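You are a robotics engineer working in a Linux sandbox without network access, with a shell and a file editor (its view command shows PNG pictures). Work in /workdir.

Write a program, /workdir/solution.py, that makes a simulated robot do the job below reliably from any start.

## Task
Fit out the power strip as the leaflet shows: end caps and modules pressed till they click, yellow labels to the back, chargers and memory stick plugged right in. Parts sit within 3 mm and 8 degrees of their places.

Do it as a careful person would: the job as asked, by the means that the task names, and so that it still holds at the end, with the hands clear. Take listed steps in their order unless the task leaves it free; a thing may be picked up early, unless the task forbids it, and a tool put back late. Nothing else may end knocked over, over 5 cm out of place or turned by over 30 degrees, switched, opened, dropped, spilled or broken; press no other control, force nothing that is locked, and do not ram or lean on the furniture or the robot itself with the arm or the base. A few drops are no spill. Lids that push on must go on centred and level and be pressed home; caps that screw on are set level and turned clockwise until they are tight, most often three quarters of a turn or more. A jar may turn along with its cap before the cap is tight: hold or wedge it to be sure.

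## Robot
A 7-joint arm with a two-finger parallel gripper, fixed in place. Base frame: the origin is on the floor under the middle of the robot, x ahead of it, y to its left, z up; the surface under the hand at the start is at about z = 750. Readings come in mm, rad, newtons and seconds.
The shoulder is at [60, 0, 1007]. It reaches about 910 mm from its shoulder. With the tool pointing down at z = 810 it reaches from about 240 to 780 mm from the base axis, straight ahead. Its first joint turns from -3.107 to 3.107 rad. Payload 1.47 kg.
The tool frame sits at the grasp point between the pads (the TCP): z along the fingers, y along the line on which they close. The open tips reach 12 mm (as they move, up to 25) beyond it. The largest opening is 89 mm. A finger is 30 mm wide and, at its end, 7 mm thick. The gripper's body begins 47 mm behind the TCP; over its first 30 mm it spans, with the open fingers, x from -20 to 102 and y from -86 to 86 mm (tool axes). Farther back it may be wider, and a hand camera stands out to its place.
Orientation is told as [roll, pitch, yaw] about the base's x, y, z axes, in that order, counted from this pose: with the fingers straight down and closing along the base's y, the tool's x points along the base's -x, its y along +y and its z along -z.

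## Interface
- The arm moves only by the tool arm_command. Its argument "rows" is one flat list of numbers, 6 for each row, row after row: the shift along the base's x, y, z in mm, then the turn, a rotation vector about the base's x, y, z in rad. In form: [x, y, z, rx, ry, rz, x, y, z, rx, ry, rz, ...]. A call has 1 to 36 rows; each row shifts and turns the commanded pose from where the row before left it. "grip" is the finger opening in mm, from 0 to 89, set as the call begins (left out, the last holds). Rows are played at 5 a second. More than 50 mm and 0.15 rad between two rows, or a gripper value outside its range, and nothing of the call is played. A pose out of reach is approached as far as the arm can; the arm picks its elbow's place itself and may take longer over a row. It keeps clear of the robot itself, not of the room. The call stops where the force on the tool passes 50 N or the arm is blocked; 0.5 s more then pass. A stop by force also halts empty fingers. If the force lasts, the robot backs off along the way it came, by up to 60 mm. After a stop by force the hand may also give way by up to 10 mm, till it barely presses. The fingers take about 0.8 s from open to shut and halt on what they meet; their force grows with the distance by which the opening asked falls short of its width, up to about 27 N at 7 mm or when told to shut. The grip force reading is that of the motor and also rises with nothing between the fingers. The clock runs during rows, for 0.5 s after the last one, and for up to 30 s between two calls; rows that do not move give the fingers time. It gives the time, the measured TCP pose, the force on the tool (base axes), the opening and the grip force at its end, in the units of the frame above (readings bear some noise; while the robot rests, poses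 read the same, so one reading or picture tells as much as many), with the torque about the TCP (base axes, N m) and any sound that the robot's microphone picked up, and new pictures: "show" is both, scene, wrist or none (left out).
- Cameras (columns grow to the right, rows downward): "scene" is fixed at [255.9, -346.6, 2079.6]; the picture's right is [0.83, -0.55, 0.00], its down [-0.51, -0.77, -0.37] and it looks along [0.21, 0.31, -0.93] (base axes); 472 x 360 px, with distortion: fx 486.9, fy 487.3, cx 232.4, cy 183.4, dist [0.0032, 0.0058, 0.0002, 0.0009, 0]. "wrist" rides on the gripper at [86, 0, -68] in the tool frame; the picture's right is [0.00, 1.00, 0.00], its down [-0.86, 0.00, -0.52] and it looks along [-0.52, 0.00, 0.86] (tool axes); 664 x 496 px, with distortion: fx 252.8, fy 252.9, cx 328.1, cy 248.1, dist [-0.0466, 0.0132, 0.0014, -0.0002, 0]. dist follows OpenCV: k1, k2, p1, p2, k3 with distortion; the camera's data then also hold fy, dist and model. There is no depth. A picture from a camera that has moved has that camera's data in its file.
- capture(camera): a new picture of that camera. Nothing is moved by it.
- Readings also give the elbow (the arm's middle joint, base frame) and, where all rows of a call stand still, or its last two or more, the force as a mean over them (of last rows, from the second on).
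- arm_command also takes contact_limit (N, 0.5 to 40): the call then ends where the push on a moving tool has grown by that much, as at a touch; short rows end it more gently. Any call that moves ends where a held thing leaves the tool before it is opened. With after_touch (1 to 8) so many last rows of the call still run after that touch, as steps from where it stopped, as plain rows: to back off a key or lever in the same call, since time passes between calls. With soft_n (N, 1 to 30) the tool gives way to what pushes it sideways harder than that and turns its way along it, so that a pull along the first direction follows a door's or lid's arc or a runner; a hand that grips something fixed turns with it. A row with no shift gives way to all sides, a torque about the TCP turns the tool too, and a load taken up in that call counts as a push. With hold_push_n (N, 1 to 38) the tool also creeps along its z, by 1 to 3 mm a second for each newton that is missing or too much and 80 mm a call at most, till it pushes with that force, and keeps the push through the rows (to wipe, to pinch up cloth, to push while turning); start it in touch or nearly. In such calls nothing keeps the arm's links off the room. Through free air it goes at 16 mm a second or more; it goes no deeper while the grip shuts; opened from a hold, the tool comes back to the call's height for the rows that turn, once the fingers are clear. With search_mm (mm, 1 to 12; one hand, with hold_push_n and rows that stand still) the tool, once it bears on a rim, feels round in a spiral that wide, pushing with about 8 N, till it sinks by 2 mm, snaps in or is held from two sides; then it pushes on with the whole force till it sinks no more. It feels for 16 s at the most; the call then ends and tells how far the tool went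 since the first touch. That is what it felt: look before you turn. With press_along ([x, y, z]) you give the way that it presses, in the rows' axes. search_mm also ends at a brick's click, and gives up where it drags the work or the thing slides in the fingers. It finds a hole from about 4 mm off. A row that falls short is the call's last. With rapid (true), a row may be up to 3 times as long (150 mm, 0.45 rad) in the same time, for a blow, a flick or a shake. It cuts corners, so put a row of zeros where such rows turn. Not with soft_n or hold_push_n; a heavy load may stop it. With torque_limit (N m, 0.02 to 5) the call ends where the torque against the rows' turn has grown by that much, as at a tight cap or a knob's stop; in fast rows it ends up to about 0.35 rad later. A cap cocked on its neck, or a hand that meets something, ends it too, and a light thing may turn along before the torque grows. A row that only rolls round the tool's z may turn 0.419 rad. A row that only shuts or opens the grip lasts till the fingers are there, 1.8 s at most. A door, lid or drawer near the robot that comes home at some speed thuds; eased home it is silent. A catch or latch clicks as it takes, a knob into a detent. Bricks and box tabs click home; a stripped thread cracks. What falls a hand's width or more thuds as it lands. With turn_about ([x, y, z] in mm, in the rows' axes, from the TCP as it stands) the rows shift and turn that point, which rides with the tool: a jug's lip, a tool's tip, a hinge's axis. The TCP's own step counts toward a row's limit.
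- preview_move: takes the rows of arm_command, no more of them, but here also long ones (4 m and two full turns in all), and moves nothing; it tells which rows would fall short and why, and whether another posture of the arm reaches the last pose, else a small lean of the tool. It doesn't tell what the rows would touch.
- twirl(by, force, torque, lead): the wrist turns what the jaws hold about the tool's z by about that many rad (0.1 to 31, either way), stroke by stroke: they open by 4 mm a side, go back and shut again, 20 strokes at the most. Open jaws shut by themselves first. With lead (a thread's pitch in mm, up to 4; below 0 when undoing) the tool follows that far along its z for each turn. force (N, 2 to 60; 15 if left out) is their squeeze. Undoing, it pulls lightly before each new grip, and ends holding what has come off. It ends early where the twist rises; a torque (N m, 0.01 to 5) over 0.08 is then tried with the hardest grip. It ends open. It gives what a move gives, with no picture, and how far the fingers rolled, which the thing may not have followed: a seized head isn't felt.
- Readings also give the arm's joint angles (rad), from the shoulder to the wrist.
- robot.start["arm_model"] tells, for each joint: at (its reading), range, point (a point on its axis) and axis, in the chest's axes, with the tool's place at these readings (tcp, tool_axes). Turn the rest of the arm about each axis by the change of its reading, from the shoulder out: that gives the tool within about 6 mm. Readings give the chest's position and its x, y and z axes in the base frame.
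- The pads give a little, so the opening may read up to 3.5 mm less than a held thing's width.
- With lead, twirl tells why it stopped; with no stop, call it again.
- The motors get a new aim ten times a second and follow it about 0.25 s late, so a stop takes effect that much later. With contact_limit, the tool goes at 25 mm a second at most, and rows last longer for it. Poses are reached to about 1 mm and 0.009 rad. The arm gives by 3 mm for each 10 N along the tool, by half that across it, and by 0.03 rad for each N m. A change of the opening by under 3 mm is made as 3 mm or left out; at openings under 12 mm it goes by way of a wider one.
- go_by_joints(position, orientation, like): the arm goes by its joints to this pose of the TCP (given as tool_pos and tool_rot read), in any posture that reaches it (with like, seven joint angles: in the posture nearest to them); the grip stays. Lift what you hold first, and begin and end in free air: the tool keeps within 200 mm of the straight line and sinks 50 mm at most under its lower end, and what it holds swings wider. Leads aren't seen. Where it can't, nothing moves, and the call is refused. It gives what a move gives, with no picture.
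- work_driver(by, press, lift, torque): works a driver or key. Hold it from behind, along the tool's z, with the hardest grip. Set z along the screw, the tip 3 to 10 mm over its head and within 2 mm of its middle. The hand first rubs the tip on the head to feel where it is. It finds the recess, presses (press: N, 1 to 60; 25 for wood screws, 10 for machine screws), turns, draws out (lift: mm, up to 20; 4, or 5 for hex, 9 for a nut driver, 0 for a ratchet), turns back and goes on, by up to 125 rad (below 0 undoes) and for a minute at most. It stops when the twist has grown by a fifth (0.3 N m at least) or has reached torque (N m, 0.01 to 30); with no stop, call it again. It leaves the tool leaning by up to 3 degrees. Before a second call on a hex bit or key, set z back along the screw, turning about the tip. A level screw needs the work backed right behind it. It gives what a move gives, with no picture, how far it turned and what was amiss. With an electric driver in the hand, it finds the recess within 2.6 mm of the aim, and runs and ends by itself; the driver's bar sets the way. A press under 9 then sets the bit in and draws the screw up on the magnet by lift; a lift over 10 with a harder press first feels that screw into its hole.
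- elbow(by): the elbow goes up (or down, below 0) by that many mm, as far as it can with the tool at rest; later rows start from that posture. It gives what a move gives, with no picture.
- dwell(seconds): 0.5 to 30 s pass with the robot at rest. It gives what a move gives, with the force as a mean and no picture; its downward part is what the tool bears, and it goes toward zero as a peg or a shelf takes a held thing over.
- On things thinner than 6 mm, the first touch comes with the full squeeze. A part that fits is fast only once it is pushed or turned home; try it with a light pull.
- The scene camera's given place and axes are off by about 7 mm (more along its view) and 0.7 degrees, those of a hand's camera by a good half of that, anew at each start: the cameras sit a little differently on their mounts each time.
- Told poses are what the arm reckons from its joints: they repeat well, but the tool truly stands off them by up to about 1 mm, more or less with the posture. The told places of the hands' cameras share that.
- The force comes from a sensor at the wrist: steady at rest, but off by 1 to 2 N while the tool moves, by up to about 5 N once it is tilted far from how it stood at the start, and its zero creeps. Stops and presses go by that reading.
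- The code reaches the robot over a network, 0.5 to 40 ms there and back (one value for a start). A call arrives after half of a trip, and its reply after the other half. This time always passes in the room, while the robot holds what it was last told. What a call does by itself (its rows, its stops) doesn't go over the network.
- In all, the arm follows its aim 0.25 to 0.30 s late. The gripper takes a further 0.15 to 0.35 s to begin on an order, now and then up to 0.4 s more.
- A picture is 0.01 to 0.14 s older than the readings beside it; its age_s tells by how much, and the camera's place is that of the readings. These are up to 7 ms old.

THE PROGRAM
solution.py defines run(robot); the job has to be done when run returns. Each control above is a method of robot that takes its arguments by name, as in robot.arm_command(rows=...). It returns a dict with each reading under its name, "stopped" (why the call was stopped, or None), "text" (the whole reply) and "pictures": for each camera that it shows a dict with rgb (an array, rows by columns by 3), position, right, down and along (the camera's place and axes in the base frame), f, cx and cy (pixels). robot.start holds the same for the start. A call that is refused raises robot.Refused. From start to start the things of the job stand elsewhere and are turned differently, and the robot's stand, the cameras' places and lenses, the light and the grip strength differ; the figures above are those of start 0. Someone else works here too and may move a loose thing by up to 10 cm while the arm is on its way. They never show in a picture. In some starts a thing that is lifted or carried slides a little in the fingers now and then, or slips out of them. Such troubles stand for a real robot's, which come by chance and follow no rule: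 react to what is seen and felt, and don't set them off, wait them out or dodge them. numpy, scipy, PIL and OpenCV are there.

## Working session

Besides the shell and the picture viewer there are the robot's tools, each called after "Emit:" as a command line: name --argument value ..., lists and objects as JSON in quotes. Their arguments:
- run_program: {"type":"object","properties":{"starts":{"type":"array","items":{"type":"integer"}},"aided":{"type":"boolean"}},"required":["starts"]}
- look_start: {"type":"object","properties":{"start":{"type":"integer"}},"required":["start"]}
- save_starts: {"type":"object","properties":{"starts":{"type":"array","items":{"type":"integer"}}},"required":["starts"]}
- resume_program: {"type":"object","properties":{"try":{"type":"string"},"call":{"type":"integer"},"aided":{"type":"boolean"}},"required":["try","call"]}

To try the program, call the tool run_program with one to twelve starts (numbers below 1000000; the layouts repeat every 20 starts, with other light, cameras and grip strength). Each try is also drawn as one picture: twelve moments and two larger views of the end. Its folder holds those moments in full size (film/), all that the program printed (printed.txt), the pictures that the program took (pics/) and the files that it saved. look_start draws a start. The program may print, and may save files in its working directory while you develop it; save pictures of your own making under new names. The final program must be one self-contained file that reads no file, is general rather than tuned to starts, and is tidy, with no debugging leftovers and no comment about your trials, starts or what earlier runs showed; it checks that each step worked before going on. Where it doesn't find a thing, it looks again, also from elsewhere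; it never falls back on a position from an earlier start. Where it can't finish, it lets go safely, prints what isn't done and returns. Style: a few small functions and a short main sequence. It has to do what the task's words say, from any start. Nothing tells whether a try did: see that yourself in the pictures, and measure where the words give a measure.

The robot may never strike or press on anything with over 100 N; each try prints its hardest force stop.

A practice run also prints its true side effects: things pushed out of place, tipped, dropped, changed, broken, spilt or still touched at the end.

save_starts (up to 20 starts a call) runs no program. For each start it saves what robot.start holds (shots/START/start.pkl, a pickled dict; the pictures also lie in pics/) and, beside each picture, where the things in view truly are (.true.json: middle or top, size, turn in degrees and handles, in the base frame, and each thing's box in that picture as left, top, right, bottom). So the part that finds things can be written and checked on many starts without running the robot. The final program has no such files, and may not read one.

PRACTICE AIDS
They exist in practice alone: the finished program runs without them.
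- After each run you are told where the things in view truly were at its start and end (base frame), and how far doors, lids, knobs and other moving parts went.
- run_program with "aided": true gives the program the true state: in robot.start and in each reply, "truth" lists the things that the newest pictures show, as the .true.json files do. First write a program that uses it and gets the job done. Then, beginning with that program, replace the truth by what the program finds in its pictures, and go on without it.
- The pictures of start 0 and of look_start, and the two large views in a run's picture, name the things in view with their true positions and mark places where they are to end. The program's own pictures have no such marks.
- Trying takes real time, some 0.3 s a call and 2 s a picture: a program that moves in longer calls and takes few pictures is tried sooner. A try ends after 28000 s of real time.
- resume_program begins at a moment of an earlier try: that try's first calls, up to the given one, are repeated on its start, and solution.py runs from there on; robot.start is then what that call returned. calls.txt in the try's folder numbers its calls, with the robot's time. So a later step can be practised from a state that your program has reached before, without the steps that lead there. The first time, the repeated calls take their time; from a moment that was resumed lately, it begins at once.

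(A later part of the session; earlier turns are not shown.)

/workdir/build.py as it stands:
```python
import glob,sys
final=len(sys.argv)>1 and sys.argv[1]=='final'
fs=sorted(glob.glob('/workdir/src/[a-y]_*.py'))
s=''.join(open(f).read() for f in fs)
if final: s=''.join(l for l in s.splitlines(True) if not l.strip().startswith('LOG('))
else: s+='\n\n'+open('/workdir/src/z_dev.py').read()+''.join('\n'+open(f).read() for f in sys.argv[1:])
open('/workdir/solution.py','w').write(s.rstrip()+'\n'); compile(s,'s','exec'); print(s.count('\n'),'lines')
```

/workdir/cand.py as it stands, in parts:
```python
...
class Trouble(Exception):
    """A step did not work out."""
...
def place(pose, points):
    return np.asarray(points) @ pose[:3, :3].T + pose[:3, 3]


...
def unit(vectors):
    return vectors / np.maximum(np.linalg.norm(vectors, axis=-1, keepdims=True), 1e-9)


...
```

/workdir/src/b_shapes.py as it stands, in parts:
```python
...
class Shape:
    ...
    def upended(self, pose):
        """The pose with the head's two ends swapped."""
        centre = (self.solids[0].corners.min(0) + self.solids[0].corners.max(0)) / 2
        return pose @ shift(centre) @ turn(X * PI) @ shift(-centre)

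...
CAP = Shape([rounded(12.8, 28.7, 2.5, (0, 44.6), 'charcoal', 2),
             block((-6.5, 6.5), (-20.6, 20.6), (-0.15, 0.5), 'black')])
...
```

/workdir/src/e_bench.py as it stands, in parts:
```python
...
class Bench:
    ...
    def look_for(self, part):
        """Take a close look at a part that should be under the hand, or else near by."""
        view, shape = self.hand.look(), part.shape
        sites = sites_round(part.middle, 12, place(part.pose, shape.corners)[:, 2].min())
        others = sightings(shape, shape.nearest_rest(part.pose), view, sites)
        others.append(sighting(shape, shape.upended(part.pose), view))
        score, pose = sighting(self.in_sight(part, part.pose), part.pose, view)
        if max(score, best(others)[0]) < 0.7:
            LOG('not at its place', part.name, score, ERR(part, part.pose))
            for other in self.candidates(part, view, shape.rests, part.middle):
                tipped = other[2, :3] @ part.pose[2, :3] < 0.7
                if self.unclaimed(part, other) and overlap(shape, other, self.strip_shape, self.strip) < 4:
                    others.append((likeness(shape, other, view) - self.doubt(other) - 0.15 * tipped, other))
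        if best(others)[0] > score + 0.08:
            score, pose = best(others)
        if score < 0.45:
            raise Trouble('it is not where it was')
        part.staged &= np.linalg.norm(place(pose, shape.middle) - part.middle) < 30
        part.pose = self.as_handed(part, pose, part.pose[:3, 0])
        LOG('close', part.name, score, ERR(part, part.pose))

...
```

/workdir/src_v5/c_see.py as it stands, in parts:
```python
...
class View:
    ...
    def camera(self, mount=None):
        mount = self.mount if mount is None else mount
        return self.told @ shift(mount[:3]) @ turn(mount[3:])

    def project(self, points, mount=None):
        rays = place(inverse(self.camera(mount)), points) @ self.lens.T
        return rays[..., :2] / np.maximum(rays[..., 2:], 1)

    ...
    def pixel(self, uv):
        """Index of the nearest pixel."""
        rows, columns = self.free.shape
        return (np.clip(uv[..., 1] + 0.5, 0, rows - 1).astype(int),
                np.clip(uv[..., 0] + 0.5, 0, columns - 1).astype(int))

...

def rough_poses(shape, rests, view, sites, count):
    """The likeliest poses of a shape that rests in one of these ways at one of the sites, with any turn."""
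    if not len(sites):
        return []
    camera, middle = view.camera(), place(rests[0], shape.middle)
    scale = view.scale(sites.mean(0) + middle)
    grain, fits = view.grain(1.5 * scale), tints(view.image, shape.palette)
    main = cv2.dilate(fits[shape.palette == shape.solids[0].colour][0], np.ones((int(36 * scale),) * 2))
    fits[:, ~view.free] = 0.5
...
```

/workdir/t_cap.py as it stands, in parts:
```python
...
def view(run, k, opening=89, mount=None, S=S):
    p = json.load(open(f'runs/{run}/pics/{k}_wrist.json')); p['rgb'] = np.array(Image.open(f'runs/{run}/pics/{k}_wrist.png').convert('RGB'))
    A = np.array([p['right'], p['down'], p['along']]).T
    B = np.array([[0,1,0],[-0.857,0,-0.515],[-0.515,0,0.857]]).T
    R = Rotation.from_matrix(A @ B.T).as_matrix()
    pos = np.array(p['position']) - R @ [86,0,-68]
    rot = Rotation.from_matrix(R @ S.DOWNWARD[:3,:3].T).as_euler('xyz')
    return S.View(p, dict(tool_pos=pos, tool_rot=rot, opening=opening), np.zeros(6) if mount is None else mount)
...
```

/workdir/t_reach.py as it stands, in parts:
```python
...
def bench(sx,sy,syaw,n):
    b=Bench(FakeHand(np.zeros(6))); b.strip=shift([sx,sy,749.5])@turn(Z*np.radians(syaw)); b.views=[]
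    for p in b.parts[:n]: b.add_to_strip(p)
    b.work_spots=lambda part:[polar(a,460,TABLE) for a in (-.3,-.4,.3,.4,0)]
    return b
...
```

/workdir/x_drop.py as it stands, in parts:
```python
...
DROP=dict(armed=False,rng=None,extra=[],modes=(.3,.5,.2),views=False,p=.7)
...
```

```bash
cd /workdir && python - <<'E'
def sub(f, a, b):
    s = open(f).read(); assert s.count(a) == 1, (f, a, s.count(a)); open(f, 'w').write(s.replace(a, b))
sub('src/c_see.py', '''def rough_poses(shape''', '''def shows_mouth(pose, view):
    """Whether an end cap at that pose turns its mouth to the camera, and the picture has a dark hollow there."""
    lines = (place(pose, list(product(xs, range(-15, 16, 3), [0]))) for xs in ((-2, 2), (-9.5, 9.5)))
    hollow, rim = (np.median(view.image[view.pixel(view.project(points))]) for points in lines)
    return unit(pose[:3, 3] - view.camera()[:3, 3]) @ pose[:3, 2] > 0.25 and hollow < 0.45 * rim


def rough_poses(shape''')
sub('src/e_bench.py', '''            raise Trouble('it is not where it was')
''', '''            raise Trouble('it is not where it was')
        if shape is CAP and shows_mouth(shape.upended(pose), view):
            pose = shape.upended(pose)
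''')
E
cat x_drop.py; echo ------; cat x_drop2.py; echo ------; cat lg.sh
```

```text
# dev: let parts fall on purpose, to see how they come to lie and whether the program gets them back
LIMIT[:]=[globals().get('TLIM',1500),99]
DROP=dict(armed=False,rng=None,extra=[],modes=(.3,.5,.2),views=False,p=.7)
_line_up=line_up; _relief=Bench.relief
def tr(part):
    name='end cap' if 'cap' in part.name else part.name
    ts=[t for t in ROBOT[0].truth if t['name']==name]
    return min(ts,key=lambda t:np.linalg.norm(np.array(t['centre'])[:2]-DROP['at'][:2])) if ts else None
def line_up(bench,part,swivels):
    if not DROP['armed']: return _line_up(bench,part,swivels)
    DROP['armed']-=1; rng=DROP['rng']; hand=bench.hand; mode=rng.choice(['hover','approach','tray'],p=DROP['modes'])
    near=np.sign(place(inverse(bench.strip),SHOULDER)[1]); step=np.zeros(3)
    if mode=='hover': bring(bench,part,bench.seat(part,68))
    elif mode=='approach':
        off=np.array([rng.uniform(-25,25),near*rng.uniform(25,110),0]); bring(bench,part,bench.seat(part,68)@shift(off)); step=-bench.strip[:3,:3]@off*min(1,60/np.linalg.norm(off))
    else:
        hand.nudge(35*Z); step=unit((bench.seat(part)-hand.pose)[:3,3]*[1,1,0])*rng.uniform(0,110)
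    op=hand.opening; hand.held=None
    hand.play([np.r_[step/3,0,0,0]]*3+[np.zeros(6)]*2,grip=float(op+6))
    DROP['at']=hand.pose[:3,3]; hand.rise(950); hand.grip(89); back=hand.pose
    c=DROP['at']*[1,1,0]+[0,0,780]
    for k,(yw,pt) in enumerate(((1,.1),(.6,.25),(1.4,.25))[:3 if DROP['views'] else 1]):
        try: hand.look_from(camera_at(c+place(turn(Z*yw*PI),[-60,0,250 if k==0 else 190]),yw*PI,pt))
        except Trouble: continue
        t=tr(part)
        if t and k==0: c=np.array(t['centre'],float)
    t=tr(part); DROP['t']=t; hand.move(back)
    LOG('DROPPED',part.name,mode,'|',t and (place(inverse(bench.strip),t['centre'])-[part.along,0,0]).round(0),'tilt',t and t['tilt'],'dyaw',t and round((t['yaw']-np.degrees(rotation_of(bench.strip)[2])+180)%360-180))
    raise Trouble('it slipped out of the fingers')
def relief2(self,floor,margin,without=None):
    things=[(self.strip_shape,self.strip)]+[(p.shape,p.pose) for p in self.loose if p.pose is not None and p is not without]
    return Relief([s.moved(T) for sh,T in things for s in sh.solids]+DROP['extra'],floor,margin)
Bench.relief=relief2
def drop_all(bench,seed):
    rng=DROP['rng']=np.random.default_rng(seed); skip=set(); first_drop=DROP.get('first',rng.choice([0,2,5,7,9,9]))
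    for i,part in enumerate(list(bench.loose)):
        if skip and not part.plug: break
        DROP['armed']=int(i>=first_drop and rng.random()<DROP['p'])+int(part.plug and rng.random()<.7); n=0; lost=False
        for _ in range(24):
            try:
                if lost: free_hand(bench,part); bench.survey(); lost=False
                advance(bench,part)
                if part.pressed and bench.in_mouth(part,part.pose): bench.add_to_strip(part); LOG('HOME',part.name); break
            except Trouble as e:
                LOG('TROUBLE',part.name,e); lost=True; n+=1
                if n>=6: break
        if part not in bench.fitted:
            LOG('GAVE UP',part.name); skip.add(part.along); t=DROP.get('t')
            try: free_hand(bench,part)
            except Trouble: pass
            bench.parts.remove(part)
            if t: c=np.array(t['centre']); DROP['extra'].append(Solid(c+np.array(list(product((-30,30),(-30,30),(-25,28))))))
def _collect(robot):
    bench=Bench(Hand(robot)); free_hand(bench,None); bench.survey()
    drop_all(bench,int(abs(robot.start['pictures']['wrist']['rgb'].sum())))
_run=_collect
------
# dev: let parts fall on purpose, to see how they come to lie and whether the program gets them back
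LIMIT[:]=[1700,99]
DROP=dict(armed=False,rng=None,extra=[],modes=(.3,.5,.2),views=False,p=.7)
_line_up=line_up; _relief=Bench.relief
def tr(part):
    name='end cap' if 'cap' in part.name else part.name
    ts=[t for t in ROBOT[0].truth if t['name']==name]
    return min(ts,key=lambda t:np.linalg.norm(np.array(t['centre'])[:2]-DROP['at'][:2])) if ts else None
def line_up(bench,part,swivels):
    if not DROP['armed']: return _line_up(bench,part,swivels)
    DROP['armed']-=1; rng=DROP['rng']; hand=bench.hand; mode=rng.choice(['hover','approach','tray'],p=DROP['modes'])
    near=np.sign(place(inverse(bench.strip),SHOULDER)[1]); step=np.zeros(3)
    if mode=='hover': bring(bench,part,bench.seat(part,68))
    elif mode=='approach':
        off=np.array([rng.uniform(-25,25),near*rng.uniform(25,110),0]); bring(bench,part,bench.seat(part,68)@shift(off)); step=-bench.strip[:3,:3]@off*min(1,60/np.linalg.norm(off))
    else:
        hand.nudge(35*Z); step=unit((bench.seat(part)-hand.pose)[:3,3]*[1,1,0])*rng.uniform(0,110)
    op=hand.opening; hand.held=None
    hand.play([np.r_[step/3,0,0,0]]*3+[np.zeros(6)]*2,grip=float(op+6))
    DROP['at']=hand.pose[:3,3]; hand.rise(950); hand.grip(89); back=hand.pose
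    c=DROP['at']*[1,1,0]+[0,0,780]
    for k,(yw,pt) in enumerate(((1,.1),(.6,.25),(1.4,.25))[:3 if DROP['views'] else 1]):
        try: hand.look_from(camera_at(c+place(turn(Z*yw*PI),[-60,0,250 if k==0 else 190]),yw*PI,pt))
        except Trouble: continue
        t=tr(part)
        if t and k==0: c=np.array(t['centre'],float)
    t=tr(part); DROP['t']=t; hand.move(back)
    LOG('DROPPED',part.name,mode,'|',t and (place(inverse(bench.strip),t['centre'])-[part.along,0,0]).round(0),'tilt',t and t['tilt'],'dyaw',t and round((t['yaw']-np.degrees(rotation_of(bench.strip)[2])+180)%360-180))
    raise Trouble('it slipped out of the fingers')
def relief2(self,floor,margin,without=None):
    things=[(self.strip_shape,self.strip)]+[(p.shape,p.pose) for p in self.loose if p.pose is not None and p is not without]
    return Relief([s.moved(T) for sh,T in things for s in sh.solids]+DROP['extra'],floor,margin)
Bench.relief=relief2
def drop_all(bench,seed):
    rng=DROP['rng']=np.random.default_rng(seed); skip=set(); first_drop=DROP.get('first',rng.choice([0,2,5,7,9,9]))
    for i,part in enumerate(list(bench.loose)):
        if skip and not part.plug: break
        DROP['armed']=3 if part.shape is STICK else int(part.plug and rng.random()<.6); DROP['modes']=(.3,.45,.25) if part.shape is STICK else (.1,.2,.7); n=0; lost=False
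        for _ in range(30):
            try:
                if lost: free_hand(bench,part); bench.survey(); lost=False
                advance(bench,part)
                if part.pressed and bench.in_mouth(part,part.pose): bench.add_to_strip(part); LOG('HOME',part.name); break
            except Trouble as e:
                LOG('TROUBLE',part.name,e); lost=True; n+=1
                if n>=(8 if part.shape is STICK else 5): break
        if part not in bench.fitted:
            LOG('GAVE UP',part.name); skip.add(part.along); t=DROP.get('t')
            try: free_hand(bench,part)
            except Trouble: pass
            bench.parts.remove(part)
            if t: c=np.array(t['centre']); DROP['extra'].append(Solid(c+np.array(list(product((-30,30),(-30,30),(-25,28))))))
def _collect(robot):
    bench=Bench(Hand(robot)); free_hand(bench,None); bench.survey()
    drop_all(bench,int(abs(robot.start['pictures']['wrist']['rgb'].sum())))
_run=_collect
------
#!/bin/bash
# lg.sh RUN FROM TO [all] : log lines between calls
awk -v a=$2 -v b=$3 -v all=$4 '{m=$1; gsub(/[@#]/,"",m); if(m+0>=a && m+0<=b && (all!="" || $1 ~ /^@/)) print}' runs/$1/log.txt | sed 's/ module//; s/  */ /g; s/stopped in row//; s/contact_limit/cl/' | cut -c1-${W:-170}
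```

```bash
cd /workdir && python - <<'E'
s = open('x_drop.py').read()
s = s.replace("for i,part in enumerate(list(bench.loose)):", "for i,part in enumerate(list(bench.loose)[:2]):")
s = s.replace("DROP['armed']=int(i>=first_drop and rng.random()<DROP['p'])+int(part.plug and rng.random()<.7)", "DROP['armed']=2; DROP['modes']=(.2,.6,.2)")
s = s.replace("if n>=6: break", "if n>=8: break").replace("if skip and not part.plug: break", "pass")
open('x_drop3.py', 'w').write(s)
E
python build.py x_drop3.py
```

```text
1475 lines
```

Emit:
run_program --starts '[351,361,362,365,368,374]' --aided true

```text
start 351: the program ran to its end; ended at 831 s after 401 calls; force stops 0; side effects: none; picture: runs/038_start351/film.png
truly, at the start (base frame, mm): power strip middle [547.0, 0.0, 771.0], turned 101.0 degrees; end cap middle [511.0, -244.0, 776.0], turned -101.0 degrees; end cap middle [505.0, -329.0, 776.0], turned -84.0 degrees; switch module middle [585.0, 315.0, 773.0], turned -86.0 degrees; white socket module middle [585.0, 237.0, 773.0], turned -96.0 degrees; orange socket module middle [585.0, 393.0, 773.0], turned -81.0 degrees; usb module middle [500.0, 285.0, 773.0], turned -93.0 degrees; network module middle [500.0, 395.0, 773.0], turned -85.0 degrees; video module middle [421.0, 242.0, 760.0], turned -174.0 degrees; blank module middle [500.0, 340.0, 773.0], turned -88.0 degrees; white charger middle [594.0, -306.0, 791.0], turned -94.0 degrees; black charger middle [599.0, -236.0, 791.0], turned -94.0 degrees; memory stick middle [589.0, -377.0, 791.0], turned -94.0 degrees; parts tray middle [565.0, 315.0, 755.0], turned -90.0 degrees
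truly, at the end (base frame, mm): power strip middle [547.0, 0.0, 771.0], turned 101.0 degrees; end cap middle [523.0, 129.0, 781.0], turned -79.0 degrees; end cap middle [571.0, -129.0, 781.0], turned 101.0 degrees; switch module middle [585.0, 315.0, 773.0], turned -86.0 degrees; white socket module middle [585.0, 237.0, 773.0], turned -96.0 degrees; orange socket module middle [585.0, 393.0, 773.0], turned -81.0 degrees; usb module middle [500.0, 285.0, 773.0], turned -93.0 degrees; network module middle [500.0, 395.0, 773.0], turned -85.0 degrees; video module middle [421.0, 242.0, 760.0], turned -174.0 degrees; blank module middle [500.0, 340.0, 773.0], turned -88.0 degrees; white charger middle [594.0, -306.0, 791.0], turned -94.0 degrees; black charger middle [599.0, -236.0, 791.0], turned -94.0 degrees; memory stick middle [589.0, -377.0, 791.0], turned -94.0 degrees; parts tray middle [565.0, 315.0, 755.0], turned -90.0 degrees; leaflet middle [799.0, 73.0, 883.0], turned -89.0 degrees; spray bottle middle [764.0, -231.0, 850.0], turned -71.0 degrees

start 361: the program ran to its end; ended at 646 s after 304 calls; force stops 0; side effects: none; picture: runs/038_start361/film.png
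truly, at the start (base frame, mm): power strip middle [620.0, 60.0, 771.0], turned -90.0 degrees; end cap middle [585.0, -225.0, 776.0], turned -84.0 degrees; end cap middle [604.0, -308.0, 776.0], turned -67.0 degrees; switch module middle [685.0, 365.0, 773.0], turned -86.0 degrees; white socket module middle [685.0, 287.0, 773.0], turned -96.0 degrees; orange socket module middle [685.0, 443.0, 773.0], turned -81.0 degrees; usb module middle [600.0, 335.0, 773.0], turned -93.0 degrees; network module middle [600.0, 445.0, 773.0], turned -85.0 degrees; video module middle [526.0, 155.0, 760.0], turned 17.0 degrees; blank module middle [600.0, 390.0, 773.0], turned -88.0 degrees; white charger middle [682.0, -259.0, 791.0], turned -77.0 degrees; black charger middle [667.0, -191.0, 791.0], turned -77.0 degrees; memory stick middle [699.0, -329.0, 791.0], turned -77.0 degrees; parts tray middle [658.0, -265.0, 763.0], turned -77.0 degrees; spray head middle [866.0, -186.0, 884.0], turned -71.0 degrees; spray trigger middle [876.0, -215.0, 960.0], turned to -0.0 degrees (shut 0.0, open 19.0)
truly, at the end (base frame, mm): power strip middle [620.0, 60.0, 771.0], turned -90.0 degrees; end cap middle [620.0, 191.0, 782.0], turned -90.0 degrees; end cap middle [620.0, -71.0, 781.0], turned -90.0 degrees; switch module middle [685.0, 365.0, 773.0], turned -86.0 degrees; white socket module middle [685.0, 287.0, 773.0], turned -96.0 degrees; orange socket module middle [685.0, 443.0, 773.0], turned -81.0 degrees; usb module middle [600.0, 335.0, 773.0], turned -93.0 degrees; network module middle [600.0, 445.0, 773.0], turned -85.0 degrees; video module middle [526.0, 155.0, 760.0], turned 17.0 degrees; blank module middle [600.0, 390.0, 773.0], turned -88.0 degrees; white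 charger middle [682.0, -259.0, 791.0], turned -77.0 degrees; black charger middle [667.0, -191.0, 791.0], turned -77.0 degrees; memory stick middle [699.0, -329.0, 791.0], turned -77.0 degrees; parts tray middle [658.0, -265.0, 763.0], turned -77.0 degrees; spray bottle middle [864.0, -181.0, 850.0], turned -71.0 degrees; spray head middle [866.0, -186.0, 884.0], turned -71.0 degrees
truly, parts that move: spray trigger turns from 0 (shut) to 19 (open) degrees: -0 at the start, -0 to -0 on the way, -0 at the end; spray nozzle turns from 0 (shut) to 90 (open) degrees: 0 at the start, 0 to 0 on the way, 0 at the end

start 362: the program ran to its end; ended at 800 s after 393 calls; force stops 0; side effects: none; picture: runs/038_start362/film.png
truly, at the start (base frame, mm): power strip middle [520.0, 60.0, 771.0], turned -90.0 degrees; end cap middle [483.0, -222.0, 776.0], turned -109.0 degrees; end cap middle [465.0, -305.0, 776.0], turned -92.0 degrees; switch module middle [557.0, 379.0, 773.0], turned -91.0 degrees; white socket module middle [550.0, 301.0, 773.0], turned -101.0 degrees; orange socket module middle [563.0, 457.0, 773.0], turned -86.0 degrees; usb module middle [469.0, 356.0, 773.0], turned -98.0 degrees; network module middle [478.0, 466.0, 773.0], turned -90.0 degrees; video module middle [476.0, 297.0, 764.0], turned 82.0 degrees; blank module middle [474.0, 411.0, 773.0], turned -93.0 degrees; white charger middle [556.0, -295.0, 791.0], turned -102.0 degrees; black charger middle [572.0, -227.0, 791.0], turned -102.0 degrees; memory stick middle [541.0, -365.0, 791.0], turned -102.0 degrees; parts tray middle [537.0, 381.0, 755.0], turned -95.0 degrees; leaflet middle [794.0, 163.0, 883.0], turned -94.0 degrees
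truly, at the end (base frame, mm): power strip middle [520.0, 60.0, 771.0], turned -90.0 degrees; end cap middle [520.0, 191.0, 781.0], turned -90.0 degrees; end cap middle [520.0, -71.0, 781.0], turned -90.0 degrees; switch module middle [557.0, 379.0, 773.0], turned -91.0 degrees; white socket module middle [550.0, 301.0, 773.0], turned -101.0 degrees; orange socket module middle [563.0, 457.0, 773.0], turned -86.0 degrees; usb module middle [469.0, 356.0, 773.0], turned -98.0 degrees; network module middle [478.0, 466.0, 773.0], turned -90.0 degrees; video module middle [476.0, 298.0, 764.0], turned 83.0 degrees; blank module middle [474.0, 411.0, 773.0], turned -93.0 degrees; white charger middle [556.0, -295.0, 791.0], turned -102.0 degrees; black charger middle [572.0, -227.0, 791.0], turned -102.0 degrees; memory stick middle [541.0, -365.0, 791.0], turned -102.0 degrees; parts tray middle [532.0, -289.0, 763.0], turned -102.0 degrees; spray bottle middle [764.0, -181.0, 850.0], turned -71.0 degrees; spray head middle [766.0, -186.0, 884.0], turned -71.0 degrees
truly, parts that move: spray trigger turns from 0 (shut) to 19 (open) degrees: -0 at the start, -0 to -0 on the way, -0 at the end; spray nozzle turns from 0 (shut) to 90 (open) degrees: 0 at the start, 0 to 0 on the way, 0 at the end

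start 365: the program ran to its end; ended at 564 s after 262 calls; force stops 0; side effects: none; picture: runs/038_start365/film.png
truly, at the start (base frame, mm): power strip middle [570.0, 110.0, 771.0], turned -90.0 degrees; end cap middle [513.0, -149.0, 776.0], turned -91.0 degrees; end cap middle [523.0, -233.0, 776.0], turned -74.0 degrees; switch module middle [635.0, 415.0, 773.0], turned -86.0 degrees; white socket module middle [635.0, 337.0, 773.0], turned -96.0 degrees; orange socket module middle [635.0, 493.0, 773.0], turned -81.0 degrees; usb module middle [550.0, 385.0, 773.0], turned -93.0 degrees; network module middle [550.0, 495.0, 773.0], turned -85.0 degrees; video module middle [440.0, 218.0, 760.0], turned -75.0 degrees; blank module middle [550.0, 440.0, 773.0], turned -88.0 degrees; white charger middle [606.0, -194.0, 791.0], turned -84.0 degrees; black charger middle [598.0, -124.0, 791.0], turned -84.0 degrees; memory stick middle [614.0, -265.0, 791.0], turned -84.0 degrees; parts tray middle [615.0, 415.0, 755.0], turned -90.0 degrees
truly, at the end (base frame, mm): power strip middle [570.0, 110.0, 771.0], turned -90.0 degrees; end cap middle [570.0, -21.0, 781.0], turned -90.0 degrees; end cap middle [570.0, 241.0, 781.0], turned -90.0 degrees; switch module middle [635.0, 415.0, 773.0], turned -86.0 degrees; white socket module middle [635.0, 337.0, 773.0], turned -96.0 degrees; orange socket module middle [635.0, 493.0, 773.0], turned -81.0 degrees; usb module middle [550.0, 385.0, 773.0], turned -93.0 degrees; network module middle [550.0, 495.0, 773.0], turned -85.0 degrees; video module middle [440.0, 218.0, 760.0], turned -75.0 degrees; blank module middle [550.0, 440.0, 773.0], turned -88.0 degrees; white charger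 middle [606.0, -194.0, 791.0], turned -84.0 degrees; black charger middle [598.0, -124.0, 791.0], turned -84.0 degrees; memory stick middle [614.0, -265.0, 791.0], turned -84.0 degrees; parts tray middle [581.0, -197.0, 763.0], turned -84.0 degrees; spray bottle middle [814.0, -131.0, 850.0], turned -71.0 degrees; spray head middle [816.0, -136.0, 884.0], turned -71.0 degrees
truly, parts that move: spray trigger turns from 0 (shut) to 19 (open) degrees: -0 at the start, -0 to -0 on the way, -0 at the end; spray nozzle turns from 0 (shut) to 90 (open) degrees: 0 at the start, 0 to 0 on the way, 0 at the end

start 368: the program ran to its end; ended at 700 s after 338 calls; force stops 0; side effects: none; picture: runs/038_start368/film.png
truly, at the start (base frame, mm): power strip middle [584.0, 39.0, 771.0], turned 47.0 degrees; end cap middle [524.0, -211.0, 776.0], turned -97.0 degrees; end cap middle [524.0, -296.0, 776.0], turned -80.0 degrees; switch module middle [635.0, 365.0, 773.0], turned -86.0 degrees; white socket module middle [635.0, 287.0, 773.0], turned -96.0 degrees; orange socket module middle [635.0, 443.0, 773.0], turned -81.0 degrees; usb module middle [550.0, 335.0, 773.0], turned -93.0 degrees; network module middle [550.0, 445.0, 773.0], turned -85.0 degrees; video module middle [446.0, 255.0, 760.0], turned 161.0 degrees; blank module middle [550.0, 390.0, 773.0], turned -88.0 degrees; white charger middle [611.0, -266.0, 791.0], turned -90.0 degrees; black charger middle [611.0, -196.0, 791.0], turned -90.0 degrees; memory stick middle [611.0, -338.0, 791.0], turned -90.0 degrees; parts tray middle [586.0, -266.0, 763.0], turned -90.0 degrees; spray head middle [816.0, -186.0, 884.0], turned -71.0 degrees; spray trigger middle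 [826.0, -215.0, 960.0], turned to -0.0 degrees (shut 0.0, open 19.0)
truly, at the end (base frame, mm): power strip middle [584.0, 39.0, 771.0], turned 47.0 degrees; end cap middle [673.0, 135.0, 781.0], turned 47.0 degrees; end cap middle [495.0, -57.0, 781.0], turned 47.0 degrees; switch module middle [635.0, 365.0, 773.0], turned -86.0 degrees; white socket module middle [635.0, 287.0, 773.0], turned -96.0 degrees; orange socket module middle [635.0, 443.0, 773.0], turned -81.0 degrees; usb module middle [550.0, 335.0, 773.0], turned -93.0 degrees; network module middle [550.0, 445.0, 773.0], turned -85.0 degrees; video module middle [446.0, 255.0, 760.0], turned 161.0 degrees; blank module middle [550.0, 390.0, 773.0], turned -88.0 degrees; white charger middle [611.0, -266.0, 791.0], turned -90.0 degrees; black charger middle [611.0, -196.0, 791.0], turned -90.0 degrees; memory stick middle [611.0, -338.0, 791.0], turned -90.0 degrees; leaflet middle [855.0, 110.0, 883.0], turned -86.0 degrees; parts tray middle [615.0, 365.0, 755.0], turned -90.0 degrees; spray bottle middle [814.0, -181.0, 850.0], turned -71.0 degrees
truly, parts that move: spray trigger turns from 0 (shut) to 19 (open) degrees: -0 at the start, -0 to -0 on the way, -0 at the end

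start 374: the program ran to its end; ended at 728 s after 345 calls; force stops 0; side effects: none; picture: runs/038_start374/film.png
truly, at the start (base frame, mm): power strip middle [570.0, 60.0, 771.0], turned -90.0 degrees; end cap middle [507.0, -211.0, 776.0], turned -91.0 degrees; end cap middle [515.0, -296.0, 776.0], turned -74.0 degrees; switch module middle [635.0, 365.0, 773.0], turned -86.0 degrees; white socket module middle [635.0, 287.0, 773.0], turned -96.0 degrees; orange socket module middle [635.0, 443.0, 773.0], turned -81.0 degrees; usb module middle [550.0, 335.0, 773.0], turned -93.0 degrees; network module middle [550.0, 445.0, 773.0], turned -85.0 degrees; video module middle [431.0, 311.0, 760.0], turned 160.0 degrees; blank module middle [550.0, 390.0, 773.0], turned -88.0 degrees; white charger middle [599.0, -257.0, 791.0], turned -84.0 degrees; black charger middle [592.0, -187.0, 791.0], turned -84.0 degrees; memory stick middle [606.0, -329.0, 791.0], turned -84.0 degrees; parts tray middle [574.0, -260.0, 763.0], turned -84.0 degrees; spray head middle [816.0, -186.0, 884.0], turned -71.0 degrees
truly, at the end (base frame, mm): power strip middle [570.0, 60.0, 771.0], turned -90.0 degrees; end cap middle [570.0, -71.0, 781.0], turned 90.0 degrees; end cap middle [570.0, 191.0, 781.0], turned 90.0 degrees; switch module middle [635.0, 365.0, 773.0], turned -86.0 degrees; white socket module middle [635.0, 287.0, 773.0], turned -96.0 degrees; orange socket module middle [635.0, 443.0, 773.0], turned -81.0 degrees; usb module middle [550.0, 335.0, 773.0], turned -93.0 degrees; network module middle [550.0, 445.0, 773.0], turned -85.0 degrees; video module middle [431.0, 311.0, 760.0], turned 160.0 degrees; blank module middle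 [550.0, 390.0, 773.0], turned -88.0 degrees; white charger middle [599.0, -257.0, 791.0], turned -84.0 degrees; black charger middle [592.0, -187.0, 791.0], turned -84.0 degrees; memory stick middle [606.0, -329.0, 791.0], turned -84.0 degrees; parts tray middle [574.0, -260.0, 763.0], turned -84.0 degrees; spray bottle middle [814.0, -181.0, 850.0], turned -71.0 degrees; spray head middle [816.0, -186.0, 884.0], turned -71.0 degrees
truly, parts that move: spray nozzle turns from 0 (shut) to 90 (open) degrees: 0 at the start, 0 to 0 on the way, 0 at the end
```

```bash
cd /workdir && for d in runs/038_*; do echo "== $d  short: $(grep -c 'out of reach' $d/log.txt)"; cat $d/printed.txt; grep -E "^@" $d/log.txt | grep -E "DROPPED|TROUBLE|HOME|GAVE| grasp " | grep -v slipped | sed -E 's/ end cap//; s/grasp (left|right) (seat|\[[^]]*\]).*/g:\2/; s/g:\[.*/g:table/; s/  */ /g' | tr '\n' ';' | sed -E 's/@[0-9]+ //g' | cut -c1-900; echo; done
```

```text
== runs/038_start351  short: 2
g:seat;DROPPED left approach | [ 3. 76. 13.] tilt 90 dyaw 93;g:table;g:table;g:seat;DROPPED left approach | [-102. 81. 26.] tilt 0 dyaw 158;g:table;g:table;TROUBLE left the arm fell short of a pose;g:table;g:table;g:table;g:seat;HOME left;g:seat;DROPPED right approach | [ 65. 128. 23.] tilt 180 dyaw -59;g:table;g:table;g:table;g:seat;DROPPED right approach | [44. 72. 14.] tilt 90 dyaw 17;g:table;g:table;g:seat;HOME right;

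== runs/038_start361  short: 0
g:seat;DROPPED left hover | [-78. -78. 31.] tilt 161 dyaw -128;g:table;g:table;g:table;g:table;g:table;g:seat;DROPPED left hover | [-1. 2. 33.] tilt 0 dyaw 0;HOME left;g:seat;DROPPED right tray | [229. 7. 18.] tilt 90 dyaw -106;g:table;g:table;g:seat;DROPPED right tray | [ 167. -101. 23.] tilt 0 dyaw -80;g:seat;HOME right;

== runs/038_start362  short: 0
g:seat;DROPPED left approach | [-39. -43. 19.] tilt 103 dyaw -170;g:table;g:table;g:seat;DROPPED left approach | [ 10. -85. 14.] tilt 90 dyaw 99;g:table;g:table;g:seat;HOME left;g:seat;DROPPED right approach | [ 49. -95. 14.] tilt 90 dyaw -108;g:table;g:table;g:table;g:table;g:seat;DROPPED right approach | [ 4. -109. 14.] tilt 90 dyaw 114;g:table;g:table;g:table;g:table;g:seat;HOME right;

== runs/038_start365  short: 0
g:seat;DROPPED left approach | [-78. -18. 26.] tilt 180 dyaw 178;g:table;g:table;g:table;g:seat;DROPPED left tray | [ -72. -158. 14.] tilt 90 dyaw -98;g:table;g:table;g:seat;HOME left;g:seat;DROPPED right approach | [ 34. -77. 23.] tilt 0 dyaw -7;g:seat;DROPPED right hover | [ 0. -0. 33.] tilt 0 dyaw 0;HOME right;

== runs/038_start368  short: 0
g:seat;DROPPED left approach | [ 41. 135. 13.] tilt 90 dyaw -25;g:table;g:table;g:seat;DROPPED left approach | [-8. 94. 14.] tilt 90 dyaw -180;g:table;g:table;g:seat;HOME left;g:seat;DROPPED right hover | [103. 36. 31.] tilt 162 dyaw 126;g:table;g:table;g:table;g:seat;DROPPED right approach | [ -0. 124. 30.] tilt 90 dyaw 176;g:table;g:table;g:seat;HOME right;

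== runs/038_start374  short: 2
g:seat;DROPPED left approach | [ -47. -110. 13.] tilt 90 dyaw -146;g:table;g:table;TROUBLE left the arm fell short of a pose;g:table;g:table;g:seat;DROPPED left approach | [-62. -38. 25.] tilt 90 dyaw 81;g:table;g:table;g:seat;HOME left;g:seat;DROPPED right hover | [ 40. -20. 19.] tilt 103 dyaw 174;g:table;g:table;g:seat;DROPPED right tray | [ 293. -176. 23.] tilt 0 dyaw -149;g:seat;HOME right;
```

```bash
cd /workdir && python build.py final && diff final_v2.py solution.py; awk '{ if (length($0) > m) m = length($0) } END { print "longest line", m }' solution.py; grep -n -E "LOG|ERR\(|open\(|pickle|truth" solution.py; python -m pyflakes solution.py 2>&1 | head; cp solution.py final_v3.py
```

```text
1368 lines
210c210
<         centre = self.solids[0].corners.mean(0)
---
>         centre = (self.solids[0].corners.min(0) + self.solids[0].corners.max(0)) / 2
487a488,494
> def shows_mouth(pose, view):
>     """Whether an end cap at that pose turns its mouth to the camera, and the picture has a dark hollow there."""
>     lines = (place(pose, list(product(xs, range(-15, 16, 3), [0]))) for xs in ((-2, 2), (-9.5, 9.5)))
>     hollow, rim = (np.median(view.image[view.pixel(view.project(points))]) for points in lines)
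>     return unit(pose[:3, 3] - view.camera()[:3, 3]) @ pose[:3, 2] > 0.25 and hollow < 0.45 * rim
> 
> 
577a585,589
> def within_reach(point, height):
>     """The nearest point at that height that the arm gets to with ease."""
>     return polar(bearing(point), np.clip(np.linalg.norm((point - SHOULDER)[:2]), 360, 520), height)
> 
> 
674c686,689
<         """Bring the arm to its plain posture, over the middle of the table."""
---
>         """Bring the arm to its plain posture, over the middle of the table.
> 
>         It swings wide on the way, so where it can't rise straight, it first climbs with the fingers turning down.
>         """
675a691,695
>         for _ in range(8):
>             if self.pose[2, 3] > 1000:
>                 break
>             with suppress(Trouble):
>                 self.move(shift(within_reach(self.pose[:3, 3], 1030)) @ turn(Z * course(self.pose)[6]) @ DOWNWARD)
949a970,971
>         if shape is CAP and shows_mouth(shape.upended(pose), view):
>             pose = shape.upended(pose)
longest line 116
python3.13: No module named pyflakes
```

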